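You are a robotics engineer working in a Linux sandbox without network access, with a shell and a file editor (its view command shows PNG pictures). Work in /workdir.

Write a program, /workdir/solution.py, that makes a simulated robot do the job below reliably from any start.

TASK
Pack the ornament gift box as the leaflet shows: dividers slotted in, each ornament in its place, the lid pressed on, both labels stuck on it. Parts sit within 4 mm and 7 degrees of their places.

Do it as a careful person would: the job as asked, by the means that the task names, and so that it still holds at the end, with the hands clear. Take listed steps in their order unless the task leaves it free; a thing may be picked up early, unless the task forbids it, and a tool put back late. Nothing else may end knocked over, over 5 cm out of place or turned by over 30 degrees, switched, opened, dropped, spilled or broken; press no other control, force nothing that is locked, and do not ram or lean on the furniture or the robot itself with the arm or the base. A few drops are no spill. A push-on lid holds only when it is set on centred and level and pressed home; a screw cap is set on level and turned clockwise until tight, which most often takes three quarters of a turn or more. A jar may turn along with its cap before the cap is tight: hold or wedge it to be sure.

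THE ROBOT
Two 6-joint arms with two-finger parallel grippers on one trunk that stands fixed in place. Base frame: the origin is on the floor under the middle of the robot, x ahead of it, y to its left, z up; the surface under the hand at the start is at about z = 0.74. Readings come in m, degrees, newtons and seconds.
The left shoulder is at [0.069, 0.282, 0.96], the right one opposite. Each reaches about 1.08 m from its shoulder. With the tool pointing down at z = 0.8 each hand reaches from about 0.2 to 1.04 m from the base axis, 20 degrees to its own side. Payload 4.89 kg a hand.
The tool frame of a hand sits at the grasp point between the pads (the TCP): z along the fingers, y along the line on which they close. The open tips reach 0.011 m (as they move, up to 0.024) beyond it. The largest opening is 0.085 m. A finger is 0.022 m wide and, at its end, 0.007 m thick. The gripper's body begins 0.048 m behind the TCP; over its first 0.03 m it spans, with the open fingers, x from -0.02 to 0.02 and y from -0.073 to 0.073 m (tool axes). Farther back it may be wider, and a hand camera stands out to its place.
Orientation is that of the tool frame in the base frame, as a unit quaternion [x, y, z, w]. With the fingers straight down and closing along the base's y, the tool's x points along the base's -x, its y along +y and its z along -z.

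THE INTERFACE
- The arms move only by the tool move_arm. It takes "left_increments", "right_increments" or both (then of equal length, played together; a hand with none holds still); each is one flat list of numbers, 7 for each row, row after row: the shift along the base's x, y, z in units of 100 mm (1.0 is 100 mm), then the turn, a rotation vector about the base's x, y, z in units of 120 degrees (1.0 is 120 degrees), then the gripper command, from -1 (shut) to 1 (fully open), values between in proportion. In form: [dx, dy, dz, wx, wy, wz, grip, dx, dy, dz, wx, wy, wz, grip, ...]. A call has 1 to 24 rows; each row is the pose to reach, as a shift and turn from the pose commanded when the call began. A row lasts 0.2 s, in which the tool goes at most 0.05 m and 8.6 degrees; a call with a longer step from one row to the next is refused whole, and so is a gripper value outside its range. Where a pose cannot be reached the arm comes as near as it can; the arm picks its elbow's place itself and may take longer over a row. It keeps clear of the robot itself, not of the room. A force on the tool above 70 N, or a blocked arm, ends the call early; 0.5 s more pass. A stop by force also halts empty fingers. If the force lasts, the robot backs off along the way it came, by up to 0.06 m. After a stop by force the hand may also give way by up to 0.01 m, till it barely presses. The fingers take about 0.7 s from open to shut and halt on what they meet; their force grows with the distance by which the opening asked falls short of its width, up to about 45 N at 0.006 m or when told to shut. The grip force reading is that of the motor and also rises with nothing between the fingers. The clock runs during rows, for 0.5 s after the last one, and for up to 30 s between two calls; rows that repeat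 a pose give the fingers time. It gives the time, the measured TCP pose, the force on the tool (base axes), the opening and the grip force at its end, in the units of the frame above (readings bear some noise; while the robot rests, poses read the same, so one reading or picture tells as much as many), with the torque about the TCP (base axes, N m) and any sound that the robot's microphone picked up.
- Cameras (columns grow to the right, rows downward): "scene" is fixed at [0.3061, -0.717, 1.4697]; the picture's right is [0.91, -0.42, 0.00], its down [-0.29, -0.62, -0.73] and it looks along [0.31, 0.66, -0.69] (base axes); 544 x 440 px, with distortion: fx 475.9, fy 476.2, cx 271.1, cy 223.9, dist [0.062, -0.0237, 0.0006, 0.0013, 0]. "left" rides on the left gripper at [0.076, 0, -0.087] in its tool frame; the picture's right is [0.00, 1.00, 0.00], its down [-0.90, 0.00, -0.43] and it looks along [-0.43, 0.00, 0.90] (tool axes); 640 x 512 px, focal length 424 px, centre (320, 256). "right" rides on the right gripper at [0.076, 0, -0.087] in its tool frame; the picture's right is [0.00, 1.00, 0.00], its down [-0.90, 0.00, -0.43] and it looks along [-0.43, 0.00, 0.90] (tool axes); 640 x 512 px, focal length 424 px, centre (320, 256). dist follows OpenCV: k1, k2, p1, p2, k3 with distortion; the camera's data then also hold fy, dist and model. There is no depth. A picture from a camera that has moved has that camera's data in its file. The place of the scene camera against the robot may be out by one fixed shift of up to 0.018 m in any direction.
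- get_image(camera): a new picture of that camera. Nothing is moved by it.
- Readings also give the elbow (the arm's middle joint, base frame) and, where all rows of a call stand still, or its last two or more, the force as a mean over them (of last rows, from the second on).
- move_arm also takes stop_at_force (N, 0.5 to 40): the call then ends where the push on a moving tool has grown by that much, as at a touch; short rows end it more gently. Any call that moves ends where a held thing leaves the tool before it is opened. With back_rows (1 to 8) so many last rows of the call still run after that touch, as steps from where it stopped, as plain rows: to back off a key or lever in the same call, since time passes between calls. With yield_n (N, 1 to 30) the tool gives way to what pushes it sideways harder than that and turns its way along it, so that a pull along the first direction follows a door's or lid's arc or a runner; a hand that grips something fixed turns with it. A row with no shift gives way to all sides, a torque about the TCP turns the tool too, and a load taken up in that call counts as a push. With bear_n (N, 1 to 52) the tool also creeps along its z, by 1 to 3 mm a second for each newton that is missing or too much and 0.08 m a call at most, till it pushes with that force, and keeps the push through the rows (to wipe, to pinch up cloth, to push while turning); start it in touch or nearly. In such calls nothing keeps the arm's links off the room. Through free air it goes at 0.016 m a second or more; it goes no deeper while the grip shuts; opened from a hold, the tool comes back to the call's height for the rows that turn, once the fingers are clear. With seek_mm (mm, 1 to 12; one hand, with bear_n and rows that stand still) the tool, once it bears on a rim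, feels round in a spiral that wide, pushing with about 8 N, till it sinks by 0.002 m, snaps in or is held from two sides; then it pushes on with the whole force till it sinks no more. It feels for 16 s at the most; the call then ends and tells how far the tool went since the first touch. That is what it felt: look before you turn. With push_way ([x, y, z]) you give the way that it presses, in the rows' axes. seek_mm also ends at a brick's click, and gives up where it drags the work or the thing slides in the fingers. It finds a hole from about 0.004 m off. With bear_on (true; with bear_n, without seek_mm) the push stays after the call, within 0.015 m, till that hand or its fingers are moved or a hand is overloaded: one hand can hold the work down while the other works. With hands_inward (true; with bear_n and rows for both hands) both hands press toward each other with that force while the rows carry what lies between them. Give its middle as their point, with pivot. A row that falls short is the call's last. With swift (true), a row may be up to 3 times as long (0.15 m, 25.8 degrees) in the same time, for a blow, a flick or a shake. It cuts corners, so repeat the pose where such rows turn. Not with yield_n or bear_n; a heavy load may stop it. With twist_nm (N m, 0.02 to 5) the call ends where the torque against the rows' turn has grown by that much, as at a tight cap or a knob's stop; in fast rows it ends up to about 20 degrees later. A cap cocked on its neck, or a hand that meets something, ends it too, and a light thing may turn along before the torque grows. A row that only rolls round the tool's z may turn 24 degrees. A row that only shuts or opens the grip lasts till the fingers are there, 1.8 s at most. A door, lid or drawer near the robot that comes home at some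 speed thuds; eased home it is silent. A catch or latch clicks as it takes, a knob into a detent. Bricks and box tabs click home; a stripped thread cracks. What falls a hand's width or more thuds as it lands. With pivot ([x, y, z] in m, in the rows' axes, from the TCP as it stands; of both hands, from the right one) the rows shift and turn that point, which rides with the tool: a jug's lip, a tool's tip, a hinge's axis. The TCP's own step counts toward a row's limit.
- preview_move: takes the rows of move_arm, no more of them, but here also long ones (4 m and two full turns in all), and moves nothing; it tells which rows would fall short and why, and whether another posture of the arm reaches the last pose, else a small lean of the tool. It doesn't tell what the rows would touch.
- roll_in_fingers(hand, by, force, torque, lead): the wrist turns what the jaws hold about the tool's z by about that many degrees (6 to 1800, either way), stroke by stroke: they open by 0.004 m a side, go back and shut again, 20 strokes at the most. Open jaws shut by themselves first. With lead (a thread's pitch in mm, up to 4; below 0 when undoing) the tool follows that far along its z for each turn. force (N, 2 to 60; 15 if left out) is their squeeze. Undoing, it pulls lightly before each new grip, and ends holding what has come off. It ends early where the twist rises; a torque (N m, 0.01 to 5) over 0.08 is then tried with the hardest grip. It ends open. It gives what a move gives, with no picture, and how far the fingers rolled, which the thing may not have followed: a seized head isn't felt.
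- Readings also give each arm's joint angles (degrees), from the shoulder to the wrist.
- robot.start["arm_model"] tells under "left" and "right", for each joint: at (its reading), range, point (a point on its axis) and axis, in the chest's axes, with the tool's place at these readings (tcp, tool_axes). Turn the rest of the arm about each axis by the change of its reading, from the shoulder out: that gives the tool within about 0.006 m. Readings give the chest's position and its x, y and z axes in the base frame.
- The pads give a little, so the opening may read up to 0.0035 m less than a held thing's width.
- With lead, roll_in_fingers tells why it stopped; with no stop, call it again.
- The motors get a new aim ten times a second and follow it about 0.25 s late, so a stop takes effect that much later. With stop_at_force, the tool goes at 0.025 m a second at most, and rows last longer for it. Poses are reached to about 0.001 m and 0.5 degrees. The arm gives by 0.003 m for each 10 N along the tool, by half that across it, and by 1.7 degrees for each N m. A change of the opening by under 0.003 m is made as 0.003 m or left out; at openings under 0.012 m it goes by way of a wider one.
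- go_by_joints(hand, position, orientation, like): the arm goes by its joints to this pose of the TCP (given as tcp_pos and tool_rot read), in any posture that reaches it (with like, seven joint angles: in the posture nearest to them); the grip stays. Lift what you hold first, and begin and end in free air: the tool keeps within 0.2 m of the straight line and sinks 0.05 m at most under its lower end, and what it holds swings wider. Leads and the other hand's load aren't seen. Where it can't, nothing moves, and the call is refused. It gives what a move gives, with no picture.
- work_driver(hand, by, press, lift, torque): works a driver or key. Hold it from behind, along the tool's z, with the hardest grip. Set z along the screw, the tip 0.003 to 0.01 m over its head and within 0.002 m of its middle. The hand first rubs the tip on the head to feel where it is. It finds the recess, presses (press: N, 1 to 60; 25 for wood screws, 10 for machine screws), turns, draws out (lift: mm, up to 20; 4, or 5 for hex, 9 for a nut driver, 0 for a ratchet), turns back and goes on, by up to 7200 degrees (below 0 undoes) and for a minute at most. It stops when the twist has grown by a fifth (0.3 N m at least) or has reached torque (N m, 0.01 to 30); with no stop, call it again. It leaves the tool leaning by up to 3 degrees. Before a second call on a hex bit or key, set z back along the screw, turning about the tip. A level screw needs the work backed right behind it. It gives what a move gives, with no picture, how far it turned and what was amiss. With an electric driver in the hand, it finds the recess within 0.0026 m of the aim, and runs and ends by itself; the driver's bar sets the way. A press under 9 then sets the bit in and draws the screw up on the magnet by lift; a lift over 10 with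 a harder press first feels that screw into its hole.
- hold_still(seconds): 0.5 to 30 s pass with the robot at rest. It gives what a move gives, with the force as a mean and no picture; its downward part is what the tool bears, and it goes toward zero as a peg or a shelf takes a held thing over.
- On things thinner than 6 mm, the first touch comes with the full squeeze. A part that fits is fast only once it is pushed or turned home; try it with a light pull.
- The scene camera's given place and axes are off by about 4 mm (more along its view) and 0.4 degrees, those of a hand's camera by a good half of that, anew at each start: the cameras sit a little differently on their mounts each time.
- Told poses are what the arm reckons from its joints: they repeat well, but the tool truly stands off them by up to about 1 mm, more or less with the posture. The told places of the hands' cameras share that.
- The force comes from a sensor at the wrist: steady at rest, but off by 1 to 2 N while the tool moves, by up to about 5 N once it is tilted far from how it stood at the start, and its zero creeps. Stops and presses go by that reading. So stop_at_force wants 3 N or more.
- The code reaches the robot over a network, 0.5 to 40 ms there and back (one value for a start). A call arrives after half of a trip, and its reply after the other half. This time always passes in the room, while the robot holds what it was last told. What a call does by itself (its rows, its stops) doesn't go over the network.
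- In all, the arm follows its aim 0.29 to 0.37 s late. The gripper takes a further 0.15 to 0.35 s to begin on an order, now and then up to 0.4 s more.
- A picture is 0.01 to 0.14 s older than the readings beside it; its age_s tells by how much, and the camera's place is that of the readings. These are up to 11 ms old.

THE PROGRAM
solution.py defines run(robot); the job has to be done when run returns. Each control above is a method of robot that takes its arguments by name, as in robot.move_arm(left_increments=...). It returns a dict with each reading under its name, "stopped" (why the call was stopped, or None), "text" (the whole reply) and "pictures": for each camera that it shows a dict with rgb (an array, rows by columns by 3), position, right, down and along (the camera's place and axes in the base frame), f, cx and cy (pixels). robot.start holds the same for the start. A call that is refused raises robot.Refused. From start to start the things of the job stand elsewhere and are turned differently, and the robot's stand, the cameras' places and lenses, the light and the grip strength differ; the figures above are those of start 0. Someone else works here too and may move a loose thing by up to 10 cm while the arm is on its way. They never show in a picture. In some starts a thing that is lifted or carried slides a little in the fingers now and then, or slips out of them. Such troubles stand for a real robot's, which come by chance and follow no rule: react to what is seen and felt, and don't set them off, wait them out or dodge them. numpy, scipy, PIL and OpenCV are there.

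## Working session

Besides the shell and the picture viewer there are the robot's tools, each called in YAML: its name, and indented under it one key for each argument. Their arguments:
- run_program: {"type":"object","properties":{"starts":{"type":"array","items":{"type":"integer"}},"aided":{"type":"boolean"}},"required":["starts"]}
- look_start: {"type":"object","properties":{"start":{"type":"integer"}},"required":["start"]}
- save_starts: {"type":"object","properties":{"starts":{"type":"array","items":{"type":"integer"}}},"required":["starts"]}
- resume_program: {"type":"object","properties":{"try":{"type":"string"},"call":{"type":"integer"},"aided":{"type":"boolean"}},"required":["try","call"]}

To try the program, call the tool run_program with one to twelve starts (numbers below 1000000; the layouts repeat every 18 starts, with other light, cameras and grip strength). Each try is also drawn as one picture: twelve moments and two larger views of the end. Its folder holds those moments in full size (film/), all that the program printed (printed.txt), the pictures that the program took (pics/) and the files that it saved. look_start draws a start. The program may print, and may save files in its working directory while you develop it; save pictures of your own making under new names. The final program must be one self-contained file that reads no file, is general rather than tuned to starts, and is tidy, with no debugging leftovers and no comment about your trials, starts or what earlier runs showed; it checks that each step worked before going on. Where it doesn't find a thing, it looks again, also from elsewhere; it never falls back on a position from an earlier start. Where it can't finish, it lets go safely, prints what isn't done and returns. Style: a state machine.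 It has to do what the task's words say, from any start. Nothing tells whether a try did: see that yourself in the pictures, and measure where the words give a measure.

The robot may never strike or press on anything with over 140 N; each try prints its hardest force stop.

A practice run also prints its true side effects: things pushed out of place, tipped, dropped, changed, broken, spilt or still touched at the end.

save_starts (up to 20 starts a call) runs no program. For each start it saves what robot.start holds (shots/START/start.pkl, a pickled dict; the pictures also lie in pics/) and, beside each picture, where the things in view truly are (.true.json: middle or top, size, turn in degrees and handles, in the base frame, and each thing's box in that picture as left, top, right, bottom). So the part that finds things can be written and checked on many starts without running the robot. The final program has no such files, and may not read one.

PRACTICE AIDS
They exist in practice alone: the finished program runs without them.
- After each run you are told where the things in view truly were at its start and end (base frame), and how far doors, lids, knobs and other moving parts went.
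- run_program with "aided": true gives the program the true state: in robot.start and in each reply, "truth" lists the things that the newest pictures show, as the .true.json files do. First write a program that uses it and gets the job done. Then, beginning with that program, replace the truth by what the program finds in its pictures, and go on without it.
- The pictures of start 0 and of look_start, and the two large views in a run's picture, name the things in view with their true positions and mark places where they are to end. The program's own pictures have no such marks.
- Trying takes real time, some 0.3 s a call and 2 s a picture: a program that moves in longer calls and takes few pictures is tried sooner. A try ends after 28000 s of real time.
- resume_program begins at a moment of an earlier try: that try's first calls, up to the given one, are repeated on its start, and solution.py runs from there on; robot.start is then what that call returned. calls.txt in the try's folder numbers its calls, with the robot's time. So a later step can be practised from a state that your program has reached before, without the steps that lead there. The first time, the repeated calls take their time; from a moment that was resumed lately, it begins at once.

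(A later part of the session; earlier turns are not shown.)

```bash
cd /workdir && cat src/30_arm.py src/40_bench.py
```

```text
# ------------------------------------------------------------------ arms

class Trouble(Exception):
    """A step did not go as planned."""


@dataclass
class Pose:
    """A tool pose. At `yaw` the hand camera looks that way and the fingers close across it;
    `lean` tips the fingers toward a level direction by its length in degrees."""
    pos: np.ndarray
    yaw: float
    lean: tuple = (0.0, 0.0, 0.0)

    @cached_property
    def axes(self):
        return turn([self.lean[1], -self.lean[0], 0.0]) @ spin(self.yaw) @ DOWNWARD

    def shifted(self, shift):
        return replace(self, pos=self.pos + shift)

    def raised(self, height):
        return self.shifted(height * UP)

    def at_height(self, z):
        return replace(self, pos=at_height(self.pos, z))

    def backed(self, distance):
        return self.shifted(-distance * self.axes[:, 2])

    def toward(self, other, share):
        return Pose(self.pos + share * (other.pos - self.pos), self.yaw + share * (other.yaw - self.yaw),
                    np.add(self.lean, share * np.subtract(other.lean, self.lean)))


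def pose_from(pos, axes, yaw_near):
    tilt = np.degrees(np.arccos(np.clip(-axes[2, 2], -1, 1)))
    lean = flat(axes[:, 2]) * tilt / (length(axes[:2, 2]) + 1e-9)
    upright = turn([-lean[1], lean[0], 0.0]) @ axes
    return Pose(np.array(pos, float), yaw_near + wrap(bearing(-upright[:, 0]) - yaw_near), lean)


def aimed(target, yaw, distance, lean=(0.0, 0.0, 0.0)):
    """The pose from which the hand camera looks straight at a target."""
    pose = Pose(np.zeros(3), yaw, lean)
    return pose.shifted(target - pose.axes @ (CAMERA_AT + distance * CAMERA_ALONG))


def tips_at(point, yaw, lean=(0.0, 0.0, 0.0), opening=0.0):
    """The pose that has the middle between the finger tips at a point."""
    return Pose(np.array(point, float), yaw, lean).backed(tip_reach(opening))


def steps_between(start, end, step, angle):
    """Poses from after `start` to `end`, no farther apart than that step and angle."""
    change = np.degrees(Rotation.from_matrix(end.axes @ start.axes.T).magnitude())
    count = int(max(length(end.pos - start.pos) / step, max(change, abs(end.yaw - start.yaw)) / angle)) + 1
    return [start.toward(end, (k + 1) / count) for k in range(count)]


@lru_cache(maxsize=None)
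def hand_spheres(opening):
    """The hand as rows of x, y, z and radius in tool axes, a safety margin included."""
    tip, half = tip_reach(opening), opening / 2
    section = [(0, 0), (6.5, 0), (6.5, 6), (13, 8), (13, 16), (0, 12), (13, 26), (13, 36), (24, 44)]
    finger = [(x, half + y * MM, tip - z * MM, 0.002) for x in span(0.011, 0.0055) for y, z in section]
    knuckle = [(x, y, z, 0.012) for x in (-0.011, 0.011) for y, z in (
        (half + 0.02, -0.026), (0.038 + 0.3 * opening, -0.045), (0.053 + 0.13 * opening, -0.064), (0.015, -0.055))]
    side = np.array(finger + knuckle)
    return np.vstack([side, side * [1, -1, 1, 1], (0, 0, -0.1, 0.048), (0, 0, -0.14, 0.048), (0, 0, -0.19, 0.05),
                      (0.082, 0, -0.1, 0.034), (0.05, 0, -0.12, 0.03), (-0.035, 0, -0.098, 0.032)])


class Arm:
    """One arm with its gripper and camera."""
    UPPER, FORE, SIDE_STEP, WRIST, HAND = 0.425, 0.392, 0.134, 0.1, 0.242

    def __init__(self, robot, name):
        self.robot, self.name = robot, name
        self.side = 1.0 if name == "left" else -1.0
        self.base = np.array([0.06, 0.42 * self.side, 0.96])
        self.reading = robot.start
        self.partner = None
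        self.mount = np.zeros(6)
        self.grey = None
        self.asked = 0.085
        self.load = None        # while it carries something: spheres round that, in tool axes
        self.park = Pose(np.array([0.4, 0.35 if name == "left" else -0.46, 1.08]), 0.0)
        self.pose = pose_from(*self._measured(), 0.0)

    def _measured(self):
        quaternion = self.reading[self.name + "_tool_rot"]
        return np.array(self.reading[self.name + "_tcp_pos"]), Rotation.from_quat(quaternion).as_matrix()

    @property
    def opening(self):
        return self.reading[self.name + "_gripper_width"]

    @property
    def force(self):
        return np.array(self.reading[self.name + "_ft_force"])

    @property
    def actual(self):
        return pose_from(*self._measured(), self.pose.yaw)

    @property
    def holds(self):
        """Whether something keeps the fingers apart."""
        return self.opening > self.asked + 0.0009

    def outward(self, point):
        """The direction from the arm's base to a point."""
        return bearing(np.asarray(point) - self.base)

    def unwound(self, pose):
        """The same pose, its yaw counted as the wrist has to turn to it."""
        return replace(pose, yaw=self.outward(pose.pos) + wrap(pose.yaw - self.outward(pose.pos)))

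    def joints(self, pose):
        """Elbow, forearm's end and the two wrist joints at a pose; None if it is out of range."""
        axes = pose.axes
        hand_root = pose.pos - self.HAND * axes[:, 2]
        radius = length(flat(hand_root - self.base))
        if radius < 0.25:
            return None
        ahead = heading(self.outward(hand_root) + self.side * np.degrees(np.arcsin(self.SIDE_STEP / radius)))
        left = np.cross(UP, ahead)
        link = np.cross(axes[:, 2], left)
        if length(link) < 0.3:
            return None
        link /= length(link)
        roll = np.degrees(np.arctan2(np.cross(axes[:, 0], link) @ axes[:, 2], -link @ axes[:, 0]))
        wrist = hand_root - self.WRIST * link
        forearm_end = wrist + self.side * self.SIDE_STEP * left
        reach = forearm_end - self.base
        distance = length(reach)
        if not 0.17 < distance < self.UPPER + self.FORE - 0.005 or abs(roll) > 170:
            return None
        bend = np.arccos((self.UPPER ** 2 + distance ** 2 - self.FORE ** 2) / (2 * self.UPPER * distance))
        rise = np.arctan2(reach[2], reach @ ahead) + bend
        elbow = self.base + self.UPPER * (np.cos(rise) * ahead + np.sin(rise) * UP)
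        return elbow, forearm_end, wrist, hand_root

    def spheres(self, pose, opening):
        """Forearm, hand and load at a pose, as rows of centre and radius; None if out of range."""
        joints = self.joints(pose)
        if joints is None:
            return None
        elbow, forearm_end, wrist, hand_root = joints
        links = np.vstack([np.linspace(elbow, forearm_end, 5), wrist, hand_root])
        hand = hand_spheres(round(opening, 3))
        hand = hand if self.load is None else np.vstack([hand, self.load])
        return np.vstack([np.c_[links, np.full(len(links), 0.07)],
                          np.c_[pose.pos + hand[:, :3] @ pose.axes.T, hand[:, 3]]])

    def _rows(self, poses, opening):
        rows = []
        for pose in poses:
            change = Rotation.from_matrix(pose.axes @ self.pose.axes.T).as_rotvec(degrees=True)
            rows += [*(pose.pos - self.pose.pos) / 0.1, *change / 120, np.clip(opening / 0.0425 - 1, -1, 1)]
        return {self.name + "_increments": [float(value) for value in rows]}

    def _play(self, poses, opening, **options):
        """One call with a row for each pose. Returns why it stopped early, or None."""
        try:
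            self.reading = self.partner.reading = self.robot.move_arm(**self._rows(poses, opening), **options)
        except self.robot.Refused as refusal:
            raise Trouble(f"a move of the {self.name} arm was refused") from refusal
        start, stopped = self.pose, self.reading["stopped"]
        self.pose, self.asked = poses[-1], opening
        if stopped:
            self.partner.pose, self.pose = self.partner.actual, self.actual
        if stopped and "on the row's line" in stopped:
            self.pose = min(steps_between(start, poses[-1], 0.0002, 5), key=self.distance)
        return stopped

    def distance(self, pose):
        return length(pose.pos - self.reading[self.name + "_tcp_pos"])

    def reaches(self, *poses):
        """Whether the robot says that it can go through these poses."""
        path = [self.pose, *poses]
        rows = [row for a, b in zip(path, path[1:]) for row in steps_between(a, b, 0.4, 60)]
        try:
            return "every row is in reach" in self.robot.preview_move(**self._rows(rows, self.asked))["text"]
        except self.robot.Refused:
            return False

    def follow(self, *poses, step=0.045, opening=None, rest=1, **options):
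        """Goes through the poses in straight lines. Returns why it stopped early, or None."""
        path = [self.pose, *poses]
        rows = [row for a, b in zip(path, path[1:]) for row in steps_between(a, b, step, 7.5)] + path[-1:] * rest
        while rows:
            part, rows = rows[:22], rows[22:]
            stopped = self._play(part, self.asked if opening is None else opening, **options)
            if stopped and "left the tool" in stopped and (self.load is None or self.holds):
                nearest = min(range(len(part)), key=lambda k: length(part[k].pos - self.pose.pos)
                              + 0.002 * abs(part[k].yaw - self.pose.yaw))
                rows = steps_between(self.pose, part[nearest], step, 7.5) + part[nearest + 1:] + rows
            elif stopped:
                return stopped
        return None

    def go(self, *poses, **options):
        """As `follow`, where nothing should be in the way."""
        stopped = self.follow(*poses, **options)
        if not stopped and self.distance(self.pose) > 0.002:
            stopped = self.follow(self.pose)
        if not stopped and self.distance(self.pose) > 0.002:
            self.pose = self.actual
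            stopped = self.follow(poses[-1], step=0.01)
        if stopped:
            raise Trouble(f"the {self.name} arm {stopped.split(';')[0]}")
        if self.distance(self.pose) > 0.004:
            self.pose = self.actual
            raise Trouble(f"the {self.name} arm fell short")

    def retreat(self, pose, step=0.015):
        """Goes toward a pose for as far as that is in range, whatever it meets."""
        self.follow(*itertools.takewhile(self.joints, steps_between(self.pose, pose, step, 7.5)), step=step)

    def touch(self, pose, force, step=0.004):
        """Goes slowly to a pose; True if it met something with that force on the way."""
        stopped = self.follow(pose, step=step, rest=0, stop_at_force=force)
        if stopped and "force" not in stopped:
            raise Trouble(f"the {self.name} arm {stopped.split(';')[0]}")
        return bool(stopped)

    def wipe(self, stroke, force):
        """Goes sideways by a stroke, pressing down with that force, and lifts off."""
        self.follow(self.pose.shifted(stroke), step=max(0.002, length(stroke) / 20), bear_n=force, push_way=[0, 0, -1])
        self.follow(self.pose.raised(0.05), step=0.012, rest=2)
        self.pose = self.actual

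    def grip(self, opening):
        """Sets the fingers; opening them ends the carrying of a load."""
        if opening > self.asked:
            self.load = None
        self._play([self.pose] * 2, opening)

    def squeeze(self, opening, pose):
        """Closes the fingers on something at a pose and waits until they have come to rest."""
        for _ in range(6):
            before = self.opening
            if not self._play(steps_between(self.pose, pose, 0.004, 5)[:20] + [pose], opening) \
                    and abs(self.opening - before) < 0.0004:
                return

    def look(self):
        picture = self.robot.get_image(camera=self.name)["pictures"][self.name]
        return View(picture, self.opening, self.mount, self.grey)


@dataclass
class Hold:
    """How a thing sits in the fingers: the tool's pose in the thing's own frame."""
    tool: Pose

    @staticmethod
    def of(frame, pose):
        return Hold(pose_from(frame.local(pose.pos), frame.axes.T @ pose.axes, pose.yaw - frame.yaw))

    def pose(self, arm, frame):
        """The tool's pose with the thing at a frame."""
        return arm.unwound(pose_from(frame.place(self.tool.pos), frame.axes @ self.tool.axes, 0.0))

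    def frame(self, pose):
        """Where the thing is, with the tool at a pose."""
        axes = pose.axes @ self.tool.axes.T
        return frame_from(pose.pos - axes @ self.tool.pos, axes)

    def load(self, points, radius):
        """Spheres round these points of the thing, in tool axes."""
        return np.c_[(np.asarray(points) - self.tool.pos) @ self.tool.axes, np.full(len(points), radius)]


# ------------------------------------------------------------------ the workplace

CRUISE = 0.88
OPEN = 0.085
WORLD = Frame(np.zeros(3), 0.0)


def block(frame, middle, half, rounding=0.0, rise=0.0):
    """An obstacle: a box with rounded edges, its +x end raised by `rise` degrees."""
    return np.r_[frame.place(middle), (spin(frame.yaw) @ turn([0.0, -rise, 0.0])).ravel(), half, rounding]


def clearance(blocks, spheres):
    """The least gap between some blocks and some spheres."""
    if spheres is None:
        return -np.inf
    local = (spheres[:, :3] - blocks[:, None, :3]) @ blocks[:, 3:12].reshape(-1, 3, 3)
    beyond = np.abs(local) - blocks[:, None, 12:15]
    distance = np.linalg.norm(np.maximum(beyond, 0), axis=-1) + np.minimum(beyond.max(-1), 0)
    return float((distance - blocks[:, 15:] - spheres[:, 3]).min())


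class Bench:
    """The two arms and all that is known of the table."""
    SURVEY = [("right", 0.55, -0.36), ("left", 0.48, 0.3), ("left", 0.86, 0.3),
              ("right", 0.88, -0.36), ("right", 0.82, -0.03), ("right", 0.48, -0.03)]
    # Heights at which to cross the table, each with how far the hand is drawn in on the way up.
    WAYS_UP = [(CRUISE, 0), (CRUISE, 0.03), (CRUISE, 0.07), (0.95, 0), (0.95, 0.1), (1.03, 0.18)]

    def __init__(self, robot):
        self.arms = {name: Arm(robot, name) for name in ("left", "right")}
        self.arm = self.arms["right"]       # the one at work
        self.arm.partner, self.arms["left"].partner = self.arms["left"], self.arm
        self.tray = self.rack = self.leaflet = self.dispenser = self.lid = self.left_wall = None
        self.racked = list(RACK)
        self.slotted = []                   # half length and place of the dividers in the tray
        self.things = []                    # ornaments that are not packed
        self.packed = []                    # places in the tray that are filled
        self.views = []                     # of the last survey
        self.surveys = 0
        self.label_turn = None              # which way round the labels go on

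    # ---- obstacles

    def leaflet_block(self):
        return block(self.leaflet, LEAFLET_RISE / 2 + (0.05, 0, -0.031), (0.157, 0.212, 0.06), rise=58.3)

    def room(self, arm, other_at=None):
        """The tall obstacles for an arm; the other arm is parked unless its pose is given."""
        other = arm.partner
        spheres = other.spheres(other_at or other.park, 0.0)
        return np.array([block(WORLD, (0.0, 0, 0.4), (0.15, 0.6, 0.41)), self.leaflet_block(),
                         block(WORLD, (0.6, self.left_wall + 0.5, 1), (1, 0.5, 1)),
                         block(self.leaflet, (0.7, 0, 0), (0.5, 1, 1))]
                        + [block(WORLD, s[:3], (0, 0, 0), s[3]) for s in spheres if s[3] > 0.01])

    def boxes(self, but=None):
        """Frame, middle and half sizes of the rack, the tray's floor and walls, and the dividers that stand in them."""
        rack = [(self.rack, (0, 0, -0.035), (0.053, 0.044, 0.007))]
        rack += [(self.rack, (0, slot[1], -0.018), (slot[0], 0.0015, 0.018)) for slot in self.racked if slot is not but]
        tray = [(self.tray, (0, 0, -0.042), (0.112, 0.082, 0.001))]
        tray += [(self.tray, (x, 0, -0.022), (0.0015, 0.082, 0.022)) for x in (-0.1105, 0.1105)]
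        tray += [(self.tray, (0, y, -0.022), (0.112, 0.0015, 0.022)) for y in (-0.0805, 0.0805)]
        tray += [(self.in_tray(place), (0, 0, -0.018), (half, 0.0015, 0.018)) for half, place in self.slotted]
        return rack * (but is not self.rack) + tray * (but is not self.tray)

    def clutter(self, but=None, level=TABLE):
        """The table, taken to be at that level, and the low things on it."""
        blocks = [block(WORLD, (0.6, 0, level - 0.101), (1, 1, 0.1)),
                  block(self.dispenser, (-0.012, 0, -0.02), (0.04, 0.06, 0.02))]
        blocks += [block(*box) for box in self.boxes(but)]
        if self.lid and self.lid is not but:
            blocks += [block(self.lid, (0, 0, -0.015), (0.114, 0.084, 0.015)),
                       block(self.lid, (0, 0, 0), (0, 0, 0), 0.024)]
        for thing in self.things + [Thing(kind, self.in_tray(place)) for kind, place in self.packed]:
            half_length, radius = SHAPES[thing.kind].half[:2]
            core = 0.0 if thing.kind in BALLS else max(half_length - 0.75 * radius, 0.0)
            if thing is not but:
                blocks.append(block(thing.frame, (0, 0, 0), (core, 0, 0), radius))
        return np.array(blocks)

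    def is_over_tray(self, point, margin=0.0):
        return bool((np.abs(self.tray.local(point)[:2]) < np.add((0.112, 0.082), margin)).all())

    def in_tray(self, place):
        """The frame at (x, y, height over the tray's floor, yaw) of the tray."""
        return Frame(at_height(self.tray.place((place[0], place[1], 0.0)), FLOOR + place[2]), self.tray.yaw + place[3])

    # ---- moving

    def route(self, arm, goal, blocks, start=None):
        """Poses that take an arm clear over the table to a goal; None if there are none."""
        start = start or arm.pose

        def gap(pose):
            return clearance(blocks, arm.spheres(pose, arm.asked))

        def is_free(a, b):
            return all(gap(pose) >= least for pose in steps_between(a, b, 0.025, 15))

        def ways_up(pose):
            raised = [pose.at_height(max(pose.pos[2], z)).shifted(-pull * heading(arm.outward(pose.pos)))
                      for z, pull in self.WAYS_UP]
            return (top for top in raised if is_free(pose, top))

        least = min(0.0, gap(goal), max(gap(start), -0.05)) - MM
        if least == -np.inf:
            return None
        for via in ([], [arm.park.at_height(0.98).shifted((0.1, -0.1 * arm.side, 0))]):
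            for first in ways_up(start):
                for last in ways_up(goal):
                    path = [first, *via, last]
                    if all(is_free(a, b) for a, b in zip(path, path[1:])):
                        return path + [goal]
        return None

    def make_way(self, arm):
        """Parks the other arm."""
        other = arm.partner
        if length(other.pose.pos - other.park.pos) > 0.01:
            self.travel(other, other.park, arm.pose)

    def travel(self, arm, goal, other_at=None, **options):
        """Takes an arm to a pose, after parking the other one unless that stays at `other_at`."""
        if other_at is None:
            self.make_way(arm)
        self.arm = arm
        path = self.route(arm, goal, np.vstack([self.room(arm, other_at), self.clutter()]))
        if path is None:
            raise Trouble(f"the {arm.name} arm has no free way")
        arm.go(*path, **options)

    def is_free(self, arm, poses, opening, blocks):
        return all(clearance(blocks, arm.spheres(pose, opening)) >= 0 for pose in poses)

    def nearer_first(self, point):
        return sorted(self.arms.values(), key=lambda arm: length(arm.base - point) - 0.1 * (arm is self.arm))

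    # ---- looking

    def viewpoints(self, arm, point, distance, slant=0.0, yaws=None):
        """Free poses from which an arm sees a point; first those that look down at it with that slant."""
        blocks = np.vstack([self.room(arm), self.clutter()])
        yaws = arm.outward(point) + span(150, 30) if yaws is None else yaws
        choices = [(abs(25 + pitch - slant) + 0.06 * abs(yaw - arm.pose.yaw), yaw, pitch)
                   for yaw in yaws for pitch in (-22, -10, 0, 12, 25, 38)]
        for _, yaw, pitch in sorted(choices):
            pose = arm.unwound(aimed(point, yaw, distance, pitch * heading(yaw)))
            if self.is_free(arm, [pose], OPEN, blocks):
                yield pose

    def look_at(self, point, distance=0.22, arm=None, **options):
        """A close picture of a point, taken with an empty hand."""
        for arm in [arm] if arm else self.nearer_first(point):
            for pose in self.viewpoints(arm, point, distance, **options):
                if self.route(arm, pose, self.room(arm)):
                    self.travel(arm, pose, opening=OPEN, rest=2)
                    return arm.look()
        raise Trouble("no arm can look there")

    def look_round(self, point, turned=0.0):
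        """Slanting pictures of a point from four sides, as far as the arms can go."""
        arm, views = self.nearer_first(point)[0], []
        for yaw in arm.outward(point) + wrap(turned, 90) / 2 + np.array([-135, -45, 45, 135]):
            with suppress(Trouble):
                views.append(self.look_at(point, 0.32, arm, slant=28, yaws=yaw + span(30, 15)))
        return views

    def survey(self):
        """Pictures of the whole table from high up, each time from somewhat other places."""
        shift = 0.05 * heading(140 * self.surveys) * (self.surveys > 0)
        views = {name: [] for name in self.arms}
        for arm in (self.arm, self.arm.partner):
            if self.rack:
                self.travel(arm, arm.park, arm.partner.pose)
            arm.go(arm.pose.at_height(max(arm.pose.pos[2], 1.08)), opening=0.0 if self.surveys % 2 else OPEN)
        for (name, x, y), (next_name, *_) in zip(self.SURVEY, self.SURVEY[1:] + self.SURVEY[1:2]):
            arm, target = self.arms[name], (x, y, TABLE) + shift * (1, 0.4, 0)
            poses = [aimed(target, 0.0, 0.48, (lean, 0.0, 0.0)) for lean in range(-20, 20, 4)]
            arm.go(next(pose for pose in poses if arm.joints(pose.raised(0.01))), rest=2)
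            views[name].append(arm.look())
            if name != next_name:
                arm.go(arm.park)
        for name, arm in self.arms.items():
            arm.grey = table_grey(views[name]) if arm.grey is None else arm.grey
            for view in views[name]:
                view.grey = arm.grey
        self.views = views["right"] + views["left"]
        self.surveys += 1

    def is_on_table(self, pos, view):
        """Not if what is seen there is printed on the leaflet or off the table."""
        sight = np.c_[np.linspace(view.pos, pos, 40), np.zeros(40)]
        return (clearance(self.leaflet_block()[None], sight) > 0 and pos[1] < self.left_wall
                and -0.62 < self.leaflet.local(pos)[0] < 0.2)

    def is_ornament(self, pos, view):
        """Not if what is seen there is the lid's bow or already packed."""
        taken = [self.in_tray(place).pos for _, place in self.packed]
        taken += [view.on_level(view.project(self.lid.pos + 0.012 * UP), pos[2])] if self.lid else []
        return self.is_on_table(pos, view) and all(length(pos - p) > 0.02 for p in taken)

    def note(self, view):
        """Brings the list of ornaments up to date with a picture."""
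        spotted = [thing for thing in spot_ornaments(view) if self.is_ornament(thing.frame.pos, view)]

        def same(a, b):
            reach = SHAPES[a.kind].half[0] * (0.8 if max(a.blur, b.blur) > 1 else 0.3) + 0.012
            return SHAPES[a.kind].colour == SHAPES[b.kind].colour and length(flat(a.frame.pos - b.frame.pos)) < reach

        for old in list(self.things):
            new = next((thing for thing in spotted if same(old, thing)), None)
            if new and new.blur > old.blur + 0.1:
                spotted.remove(new)
            elif new or (view.sees(old.extent()).all() and length(view.pos - old.frame.pos) < old.blur + 0.1):
                self.things.remove(old)
        self.things += spotted

    def track_tray(self, *views, reach=0.005):
        """Measures the tray anew; False unless the pictures show it about where it was."""
        _, frame = home_in(views, TRAY_FINE, self.tray, reach, 400 * reach)
        share, frame = fit_outline(views, TRAY_FINE, frame, both_ways=True)
        if share > 0.3:
            self.tray = frame
        return share > 0.3

    def measure_tray(self, arm):
        """Measures the tray from straight above, with an empty hand."""
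        if not self.track_tray(self.look_at(self.tray.pos, 0.28, arm, slant=10)):
            self.refind_tray(arm)

    def refind_tray(self, arm):
        """Looks for the tray round its last place, with whatever the hand holds."""
        views = []
        for pose in itertools.islice(self.viewpoints(arm, self.tray.pos, 0.36, slant=15), 0, 8, 4):
            self.travel(arm, pose, rest=2)
            views.append(arm.look())
        spots = self.tray.pos + corners(span(0.14, 0.01), span(0.14, 0.01), (0.0,))
        score, frame = scan(views, TRAY_ROUGH, spots, self.tray.yaw + span(85, 5), 0.01)
        share, frame = fit_outline(views, TRAY_FINE, home_in(views, TRAY_FINE, frame, 0.004, 2.0)[1])
        if score + share < 0.5:
            raise Trouble("the tray is not to be seen")
        self.tray = frame

    def free_spots(self):
        """Bare places on the table where a thing can be put down for a while."""
        nearest = max(0.34, self.leaflet.pos[0] - 0.52)
        spots = corners(np.arange(nearest, 0.85, 0.03), np.arange(-0.4, 0.4, 0.03), (TABLE,))
        around = corners(span(0.045, 0.015), span(0.045, 0.015), (0.0,))
        blocks = np.vstack([self.clutter()[1:], self.leaflet_block()])
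        bare = []
        for spot in spots:
            kraft = [v.lookup(v.colours["kraft"], v.project(spot + around)).mean()
                     for v in self.views if v.sees(spot + around).all()]
            gap = clearance(blocks, np.r_[spot + 0.015 * UP, 0.0][None])
            if kraft and min(kraft) < 0.03 and gap > 0.065:
                bare.append((length(spot - self.tray.pos) - 4 * min(gap, 0.1), tuple(spot)))
        return [np.array(spot) for _, spot in sorted(bare)]
```

```bash
cd /workdir && cat harness.py dd.py seq.sh viz.py; cat src/10_geometry.py src/70_run.py
```

```text
# development wrapper: logs states, compares with truth when aided
import sys; sys.path.insert(0,'/workdir')
import core, pickle, time, traceback, os, json
from core import *
np.set_printoptions(precision=1,suppress=True,linewidth=200)
KIND={'red bauble':'red','gold bauble':'gold','red yarn ball':'yarn','gilded pine cone':'cone','berry sprig':'sprig','cinnamon bundle':'cinnamon'}
class Spy:
    def __init__(s,robot): s._r=robot; s.n=0; s.pics=0; s.truth=None; s.t=0; s.log=open('moves.txt','w')
    def __getattr__(s,k):
        v=getattr(s._r,k)
        if k in('move_arm','get_image','preview_move','hold_still'):
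            def f(**kw):
                r=v(**kw); s.n+=1
                if k=='get_image': s.truth=r.get('truth'); s.pics+=1
                if k=='preview_move' and 'every row is in reach' not in r['text']: print('      preview',s.n,r['text'][:330].replace('\n',' '))
                if k=='move_arm':
                    s.t=r['time']
                    h='left' if 'left_increments' in kw else 'right'
                    if r['stopped'] and 'as much as was asked' not in r['stopped']: print('      !',s.n,r['stopped'][:90],'w %.1f'%(r[h+'_gripper_width']*1000))
                    print(s.n,h[0],'t%.0f'%s.t,np.array(r[h+'_tcp_pos'])*1000,'F',np.array(r[h+'_ft_force']),'T',np.array(r[h+'_wrist_torque'])*1000,'w %.1f'%(r[h+'_gripper_width']*1000),'rows',len(kw[h+'_increments'])//7,'stop',kw.get('stop_at_force'),(r['stopped'] or '')[:60],file=s.log,flush=True)
                    if r.get('heard'): print('      heard',s.n,r['heard'])
                return r
            return f
        return v
def tframe(x):
    k=KIND.get(x['name']); c=np.array(x['centre'],float)
    return Frame(c,x['yaw']-(90 if k in('cone','sprig') else 0))
def ttray(spy,b):
    t=[x for x in spy.truth or [] if 'kraft tray' in x['name']]
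    return t and Frame(at_height(t[0]['centre'],RIM),b.tray.yaw+wrap(t[0]['yaw']-b.tray.yaw,180))
def run(robot,first=0,restore=None,hook=None,last=99,lost=None,drop=False,droplid=None,film=False,only=None,dropo=(),downy=None,at=(0,1.1),rolled=None,astray=()):
    spy=Spy(robot); S={}; real=sys.stdout; sys.stdout=open('log.txt','w',buffering=1)
    look=Arm.look
    def look2(a):
        v=look(a); v.call=spy.n; S['v']=v
        pickle.dump(dict(rgb=v.rgb.astype(np.uint8),f=v.f,cx=v.centre[0],cy=v.centre[1],position=v.told_pos,right=v.told_axes[:,0],down=v.told_axes[:,1],along=v.told_axes[:,2],opening=a.opening,mount=a.mount,grey=a.grey,truth=spy.truth,pose=(a.actual.pos,a.actual.yaw,a.actual.lean),tray=S['b'].tray and (S['b'].tray.pos,S['b'].tray.yaw),tag=S.get('tag')),open('v%04d.pkl'%spy.n,'wb'))
        return v
    Arm.look=look2
    play=Arm._play
    def play2(a,poses,opening,**kw):
        if film and S.get('tag',('',''))[1]=='place' and 'label' in S['tag'][0] and a.pose.pos[2]<.83 and a.partner.pose.pos[2]<.86:
            r=play(a,poses,opening,**kw); (a if bool(length(a.pose.lean)) and not a is S['b'].arm else a.partner).look(); return r
        return play(a,poses,opening,**kw)
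    Arm._play=play2
    judge=Step.judge
    def judge2(st,d,a): st.seen=(d,a); judge(st,d,a)
    Step.judge=judge2
    ag=core.agenda
    def agenda2(b):
        S['b']=b; steps=ag(b)
        if restore:
            d=pickle.load(open(restore,'rb')); spy.n=d.pop('n')
            for n,(m,g,ask,p) in d.pop('arms').items(): a=b.arms[n]; a.mount,a.grey,a.asked=m,g,ask; a.pose=pose_from(*a._measured(),p)
            b.arm=b.arms[d.pop('arm')]; b.racked=[r for r in RACK if r in d['racked']]; d.pop('racked'); b.__dict__.update(d)
        if restore: b.slotted=[(s.half,s.place_in_tray) for s in steps[1:min(first,4)]]
        if lost: b.racked=list(RACK[first:]); steps[first].frame=Frame(np.array([*lost,TABLE]),0.); steps[first].left_at=steps[first].frame.pos
        if downy: WAYS['gold'].down_y=WAYS['red'].down_y=downy
        for i,(dx,dy) in (rolled or {}).items():
            st=steps[i]
            def sd(turned=0.,st=st,f=st.set_down,dx=dx,dy=dy):
                g=f(turned); return g if S['tag'][1] not in('pick','place') else replace(g,pos=g.pos+dx*MM*g.axes[:,0]+dy*MM*np.sign(st.place_in_tray[1])*heading(b.tray.yaw+90))
            def pk(st=st,f=st.pick,dx=dx):
                t=core.CAP_TILT; core.CAP_TILT=t+3.27*dx
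                try: return f()
                finally: core.CAP_TILT=t
            st.set_down,st.pick=sd,pk
        for i in astray:
            def cr(*a,st=steps[i],f=steps[i].choose_remedy):
                r=f(*a)
                if r is None and not hasattr(st,'forced'): st.forced=1; return st.roll_back
                return r
            steps[i].choose_remedy=cr
        for i in dropo:
            def lift(st=steps[i],f=steps[i].lift,i=i):
                rng=np.random.default_rng(int(abs(b.tray.pos[0])*1e6)+i); u=rng.uniform(*at)
                if hasattr(st,'dropped'): return f()
                st.dropped=1; arm=st.move.arm
                if u<.3: arm.go(st.move.pick.backed(.015+.15*u),step=.012,rest=0)
                else:
                    f(); goal=st.move.hold.pose(arm,st.set_down(st.move.turn) if i>3 else b.in_tray(st.place_in_tray).moved((0,0,st.move.turn))).at_height(CRUISE-.02)
                    b.travel(arm,arm.pose.at_height(CRUISE).toward(goal,min(1,(u-.3)/.7)),rest=0)
                l,ask=arm.load,arm.asked; arm.grip(arm.opening+.012); arm.retreat(arm.pose.backed(.03)); arm.grip(ask); arm.load=l
                raise Trouble('test drop %.2f'%u)
            steps[i].lift=lift
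        if drop:
            for st in steps[1:4]:
                def place(st=st,f=st.place):
                    if hasattr(st,'dropped'): return f()
                    st.dropped=1; arm=st.move.arm; rng=np.random.default_rng(int(abs(b.tray.pos[0])*1e6)+len(b.racked))
                    goal=st.move.hold.pose(arm,b.in_tray(st.place_in_tray).moved((0,0,st.move.turn))).at_height(CRUISE-.02)
                    b.travel(arm,arm.pose.at_height(CRUISE).toward(goal,rng.uniform(.1,1)),rest=0); l=arm.load; arm.grip(.03); arm.grip(0.); arm.load=l
                    raise Trouble('test drop')
                st.place=place
        if droplid:
            def place(st=steps[20],f=steps[20].place):
                if hasattr(st,'dropped'): return f()
                st.dropped=1; arm=st.move.arm; rng=np.random.default_rng(int(abs(b.tray.pos[0])*1e6))
                goal=st.move.hold.pose(arm,st.goal(st.move.turn,.07)).at_height(CRUISE)
                b.travel(arm,arm.pose.at_height(CRUISE).toward(goal,rng.uniform(*droplid)),rest=0); l=arm.load; arm.grip(.06); arm.grip(.031); arm.load=l
                raise Trouble('test drop')
            steps[20].place=place
        for i,st in enumerate(steps):
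            st.i=i
            for name in [s.value for s in State if hasattr(st,s.value)]:
                def wrapd(st=st,name=name,f=getattr(st,name)):
                    S['tag']=(st.name,name); print('--',st.name,name,file=spy.log); n0=spy.n; t0=time.process_time()
                    if name=='find' and not hasattr(st,'begun'):
                        st.begun=1; print('#%d %s  @%d t=%.0f'%(st.i,st.name,spy.n,spy.t))
                        d={k:v for k,v in b.__dict__.items() if k not in('arms','arm')}; d['n']=spy.n; d['arm']=b.arm.name; d['arms']={n:(a.mount,a.grey,a.asked,a.pose.yaw) for n,a in b.arms.items()}
                        if st.i: pickle.dump({**d,'views':[slim(v) for v in b.views]},open('state%02d.pkl'%st.i,'wb'))
                    try: r=f()
                    finally: pass
                    o=''
                    m=st.move
                    if name=='correct' and getattr(st,'remedy',None): o+=' '+st.remedy.__name__
                    if name=='pick' and m: o+=' %s lean %.0f yaw %.0f open %.0f w %.1f %s'%(m.arm.name,length(m.pick.lean),m.pick.yaw,m.opening*1000,m.arm.opening*1000,'ASIDE' if m.aside else '')
                    if name=='find' and isinstance(st,Divider) and st.slot not in b.racked and st.frame:
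                        c=st.frame.place((0,0,-.018)); xs=[x for x in spy.truth or [] if x['name'].endswith(' divider')]
                        o+=' LOOSE p%.0f r%.0f z%.0f'%(st.frame.pitch,st.frame.roll,(c[2]-TABLE)*1000)
                        if xs: x=min(xs,key=lambda x:length(c-x['centre'])); o+=' e%.1f t%d'%(length(c-x['centre'])*1000,x['tilt'])
                    if name=='find' and isinstance(st,Lid) and b.lid: o+=' lid %s y%.0f p%.1f r%.1f'%(b.lid.pos*1000,b.lid.yaw,b.lid.pitch,b.lid.roll)
                    if name in('find','search','recover') and r in(State.PICK,State.CHECK) and (name=='find' or r is State.PICK) and isinstance(st,Ornament) and st.thing and hasattr(st,'dropped'):
                        xs=[x for x in spy.truth or [] if KIND.get(x['name'])==st.kind]
                        if xs: x=min(xs,key=lambda x:length(st.thing.frame.pos-x['centre'])); o+=' DROPPED at %s e%.1f t%d p%.0f'%(b.tray.local(x['centre'])*1000,length(st.thing.frame.pos-x['centre'])*1000,x['tilt'],st.thing.frame.pitch)
                    if name=='check' and getattr(st,'lying',None): o+=' err %s'%np.array(st.error(st.lying))
                    if st.i==0 and name=='check': o+=' %s %s lid %s'%(b.arms['left'].mount,b.arms['right'].mount,b.lid)
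                    if name=='check' and hasattr(st,'seen'): o+=' seen %.1f %.1f'%st.seen
                    if name=='check' and isinstance(st,Straighten):
                        import judge as J
                        g=b.in_tray(st.bauble.place_in_tray); tr=[x for x in spy.truth if 'tray' in x['name'] or length(flat(g.pos-x['centre']))<.012]
                        try: o+=' TRUE %s'%np.array(J.errors(tr,b.tray.yaw)[0][1:])
                        except Exception: pass
                        if st.bauble.lying: o+=' back %s'%(st.way_back()@g.axes*1000)
                        if r is State.CORRECT: o+=' ROLL'
                    if name=='check' and isinstance(st,Label):
                        lid=[x for x in spy.truth or [] if 'lid' in x['name']]; lab=[x for x in spy.truth or [] if ('price','caution')[st.index] in x['name']]
                        if lid and lab:
                            g=st.goal(st.index,b.label_turn); L=Frame(np.array(lid[0]['centre'],float),g.yaw+wrap(lid[0]['yaw']-g.yaw,180))
                            o+=' LAB %s'%np.r_[(L.local(lab[0]['centre'])[:2]-st.PLACES[st.index])*1000,wrap(lab[0]['yaw']-L.yaw,180)]
                    T=b.tray and ttray(spy,b)
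                    if T and name in('check','place'):
                        o+=' trayerr %s'%np.r_[T.local(b.tray.pos)[:2]*1000,b.tray.yaw-T.yaw]
                        if isinstance(st,Ornament) and name=='check':
                            g=b.in_tray(st.place_in_tray); G=Frame(T.place((*st.place_in_tray[:2],0)),T.yaw+st.place_in_tray[3]); sg=np.array([1,np.sign(st.place_in_tray[1])])
                            xs=[x for x in spy.truth if KIND.get(x['name'])==st.kind and length(flat(G.local(x['centre'])))<.03]
                            for x in xs: o+=' TRUE %s tilt %s'%(np.r_[((x['centre']-G.pos)@spin(T.yaw))[:2]*1000*sg,0 if st.kind in BALLS else wrap(tframe(x).yaw-G.yaw,180 if st.kind=='cinnamon' else 360)],x['tilt'])
                    if hook: o+=hook(st,name,r,spy,S) or ''
                    print('   %s>%s @%d cpu %.0f%s'%(name,r.value,spy.n,time.process_time()-t0,o))
                    return r
                setattr(st,name,wrapd)
        return [steps[i] for i in only] if only else steps[first:last+1]
    core.agenda=agenda2
    try: core.run(spy)
    except Exception: traceback.print_exc(file=sys.stdout)
    finally: core.agenda=ag; Step.judge=judge; Arm.look=look; Arm._play=play
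    print('calls',spy.n,'pics',spy.pics,'t',spy.t); sys.stdout=real; L=open('log.txt').read().splitlines(); print('\n'.join(L[-2:])[-400:])
def slim(v):
    import copy; w=copy.copy(v); w.__dict__.pop('colours',None); w.rgb=v.rgb.astype(np.uint8); return w
# dd.py RUN : one line per dropped thing
import glob,re,sys
for f in sorted(glob.glob(f'runs/{sys.argv[1]}_*/log.txt')):
    for blk in re.split(r'\n(?=#)',open(f).read()):
        if 'test drop' not in blk or blk.startswith(('#16','#17','#18','#19')): continue
        L=blk.split('\n'); i=next(i for i,l in enumerate(L) if 'test drop' in l); L2=L[i+1:]
        d=next((re.search(r'(\w+)>\w+ @(\d+).*DROPPED at (\[.*?\]) (e\S+) (t\d+)',l) for l in L2 if 'DROPPED' in l),None)
        seq=''.join({'find':'f','search':'S','pick':'p','make_room':'M','turn_up':'U','set_aside':'A','place':'P','check':'c','correct':'C','recover':'R'}[m[1]] if (m:=re.match(r'   (\w+)>',l)) else ('!' if l.startswith('the ') else '') for l in L2)
        end=re.search(r'check>done.*seen ([\d.]+) (\S+).*?TRUE (\[.*?\]) tilt (\d+)',blk)
        print(f[14:17],L[0].split(' @')[0].replace('the first ','').replace('the second ','').strip()[:14],'|',d and (d[1][:3]+d[2]+re.sub(r'\.\d*\s*',' ',re.sub(r'\s+',' ',d[3])).replace('  ',' ')+d[4]+' '+d[5]),'|',seq,'|',end and ('done',end[1],end[4]) or 'FAIL')
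for f in runs/$1_*/log.txt; do echo ${f:14:3} $(awk '/^#4 /,0' $f | grep -E "^#|DROPPED|ASIDE|^the " | sed -E 's/^(#[0-9]+).*/\1/; s/.*pick>set_aside.*lean ([0-9]+).* w ([0-9.]+).*/A\1(\2)/; s/.*pick>.*/?/; s/^the.*test drop.*//; s/^the.*: (.*)/[\1]/; s/.* (t[0-9]+) (p-?[0-9]+)$/\1\2/; s/p-?0$//'); done
from core import *
from geo import lp,gam
def overlay(v,O,f,measure=None,sc=1.5):
    measure=measure or measure_edges
    m=measure(v,O,f); e=misfit(v,O,f,m)
    im=np.clip(cv2.resize(gam(v.rgb[:,:,::-1],0.7)*(0.6+0.4*v.clear[...,None]),None,fx=sc,fy=sc,interpolation=cv2.INTER_CUBIC),0,255).astype(np.uint8)
    px,_,_,seen=O.in_view(v,f.pos,f.axes)
    for p in px[seen]: cv2.circle(im,tuple(((p+.5)*sc-.5).round().astype(int)),1,(255,0,0),-1)
    for p,x in zip(m[1],e): cv2.circle(im,tuple(((p+.5)*sc-.5).round().astype(int)),1,(0,255,0) if abs(x)<.8 else (0,0,255),-1)
    return im
def sheet(ims,n,f='tmp/a.png'):
    ims=list(ims)
    while len(ims)%n: ims.append(ims[0]*0)
    cv2.imwrite(f,np.vstack([np.hstack(ims[i:i+n]) for i in range(0,len(ims),n)]))
import pickle,glob
np.set_printoptions(precision=3,suppress=True,linewidth=200)
def lv(run,n):
    d=pickle.load(open(glob.glob(f'/workdir/runs/{run:03d}_*')[0]+f'/v{n:04d}.pkl','rb')) if isinstance(run,int) else pickle.load(open(f'{run}/v{n:04d}.pkl','rb'))
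    v=View(d,d['opening'],d['mount'],d['grey']); v.d=d; v.truth=d['truth']; v.pose=Pose(*d['pose']); v.tray=d['tray'] and Frame(*d['tray']); return v
def ttray(v):
    t=[x for x in v.truth or [] if 'kraft tray' in x['name']]
    return t and Frame(at_height(t[0]['centre'],RIM),v.tray.yaw+wrap(t[0]['yaw']-v.tray.yaw,180))
def plain(v,sc=1.0): return np.clip(cv2.resize(gam(v.rgb[:,:,::-1],0.7),None,fx=sc,fy=sc,interpolation=cv2.INTER_CUBIC),0,255).astype(np.uint8)
def dots(im,v,pts,col=(0,255,0),sc=1.0,r=1):
    for p in v.project(np.atleast_2d(pts)): cv2.circle(im,tuple(((p+.5)*sc-.5).round().astype(int)),r,col,-1)
    return im
"""Packs the ornament gift box: dividers, ornaments, lid and labels, in the leaflet's order.

Everything is found with the hand cameras, by fitting the known shapes of the parts to their pictures.
Each step of the leaflet is a small state machine (find, pick, place, check, and states that put things
right), which `carry_out` runs. Lengths are in metres and angles in degrees unless it says otherwise.
"""
import itertools
from collections import Counter
from contextlib import suppress
from copy import copy
from dataclasses import dataclass, replace
from enum import Enum
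from functools import cached_property, lru_cache

import cv2
import numpy as np
from scipy.ndimage import map_coordinates
from scipy.optimize import least_squares
from scipy.spatial.transform import Rotation

MM = 0.001
UP = np.array([0.0, 0.0, 1.0])
TABLE = 0.74
FLOOR = TABLE + 0.004                       # inside of the tray
RIM = TABLE + 0.044
DOWNWARD = np.diag([-1.0, 1.0, -1.0])       # tool axes at yaw 0
CAMERA_AT = np.array([0.076, 0.0, -0.087])  # in tool axes
CAMERA_ALONG = np.array([-0.431, 0.0, 0.902])


# ------------------------------------------------------------------ geometry

def turn(vector):
    """Rotation matrix of a rotation vector in degrees."""
    return Rotation.from_rotvec(vector, degrees=True).as_matrix()


def spin(yaw):
    return turn([0.0, 0.0, yaw])


def heading(yaw):
    return np.array([np.cos(np.radians(yaw)), np.sin(np.radians(yaw)), 0.0])


def bearing(vector):
    return float(np.degrees(np.arctan2(vector[1], vector[0])))


def wrap(angle, period=360.0):
    return (angle + period / 2) % period - period / 2


def length(vector):
    return float(np.linalg.norm(vector))


def flat(vector):
    return np.array([vector[0], vector[1], 0.0])


def at_height(point, z):
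    return np.array([point[0], point[1], z])


@dataclass
class Frame:
    """Where a thing is: its origin and its turn about the vertical. If it is not level,
    `pitch` lowers its +x end and `roll` turns it about its x."""
    pos: np.ndarray
    yaw: float
    pitch: float = 0.0
    roll: float = 0.0

    @cached_property
    def axes(self):
        return Rotation.from_euler("ZYX", [self.yaw, self.pitch, self.roll], degrees=True).as_matrix()

    def place(self, local):
        return self.pos + np.asarray(local, float) @ self.axes.T

    def local(self, point):
        return (np.asarray(point) - self.pos) @ self.axes

    def moved(self, change):
        """Changed by (dx, dy, dyaw[, dz, dpitch, droll]), in millimetres and degrees."""
        dx, dy, dyaw, dz, dpitch, droll = np.r_[change, np.zeros(6 - len(change))]
        return Frame(self.pos + MM * np.array([dx, dy, dz]), self.yaw + dyaw, self.pitch + dpitch, self.roll + droll)


def frame_from(pos, axes):
    return Frame(np.array(pos, float), *Rotation.from_matrix(axes).as_euler("ZYX", degrees=True))


def tip_reach(opening):
    """How far the finger tips stand out beyond the TCP."""
    return float(np.interp(opening, [0.0, 0.02, 0.035, 0.05, 0.065, 0.085],
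                           [0.024, 0.0238, 0.0227, 0.0207, 0.0176, 0.011]))


def corners(xs, ys, zs):
    return np.array(list(itertools.product(xs, ys, zs)), float)



# ------------------------------------------------------------------ the state machine

# How often one step may come to a state before it is given up; 10 for the other states.
PATIENCE = {State.SEARCH: 3, State.MAKE_ROOM: 6, State.SET_ASIDE: 6, State.RECOVER: 5}


def agenda(bench):
    """The steps in the leaflet's order."""
    ornaments = [("pine cone", "cone", 83.7, 24.8, 0), ("yarn ball", "yarn", 84, -24.8, 0),
                 ("gold bauble", "gold", 84.3, -61.3, 0), ("red bauble", "red", 84.3, 61.3, 0),
                 ("cinnamon bundle", "cinnamon", 0, 60.4, 0), ("berry sprig", "sprig", 0, 21.7, 0)]
    long = Divider(bench, "the long divider", RACK[0], 0.0)
    second = Divider(bench, "the second short divider", RACK[2], -0.0573, long)
    packing = [Ornament(bench, f"the {which} {name}", kind, sign * x, sign * y, yaw + 90 - 90 * sign)
               for name, kind, x, y, yaw in ornaments for which, sign in (("first", 1), ("second", -1))]
    return [Survey(bench),
            long,
            Divider(bench, "the first short divider", RACK[1], 0.0573, long, second),
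            second,
            *packing,
            *(Straighten(bench, step) for step in packing if step.kind in BAUBLES),
            Lid(bench),
            Label(bench, "the price label", 0),
            Label(bench, "the caution label", 1)]


def carry_out(step):
    """Runs a step from state to state, until it is done, has to wait or is given up. False if it is given up."""
    state, reason = State.FIND, "it was not found"
    while state not in (State.DONE, State.WAIT):
        step.visits[state] += 1
        if step.visits[state] > PATIENCE.get(state, 10):
            step.over, step.flaw = True, reason
            return False
        try:
            state = getattr(step, state.value)()
        except (Trouble, ValueError) as trouble:        # the latter from a fit to a picture that shows too little
            reason, state = str(trouble), State.RECOVER
            print(f"{step.name}: {reason}")
    step.over = state is State.DONE
    return True


def run(robot):
    bench = Bench(robot)
    steps = agenda(bench)
    while step := next((step for step in steps if not step.over), None):
        if not carry_out(step):
            with suppress(Trouble):
                step.let_go()
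            if step.vital:
                break
    for arm in (bench.arm, bench.arm.partner):
        with suppress(Trouble):
            if arm.pose.pos[2] < arm.park.pos[2] - 0.05:
                bench.travel(arm, arm.park, arm.partner.pose)
    undone = [f"{step.name} ({step.flaw or 'not begun'})" for step in steps if step.flaw or not step.over]
    print("Not done: " + "; ".join(undone) if undone else "The box is packed.")
```

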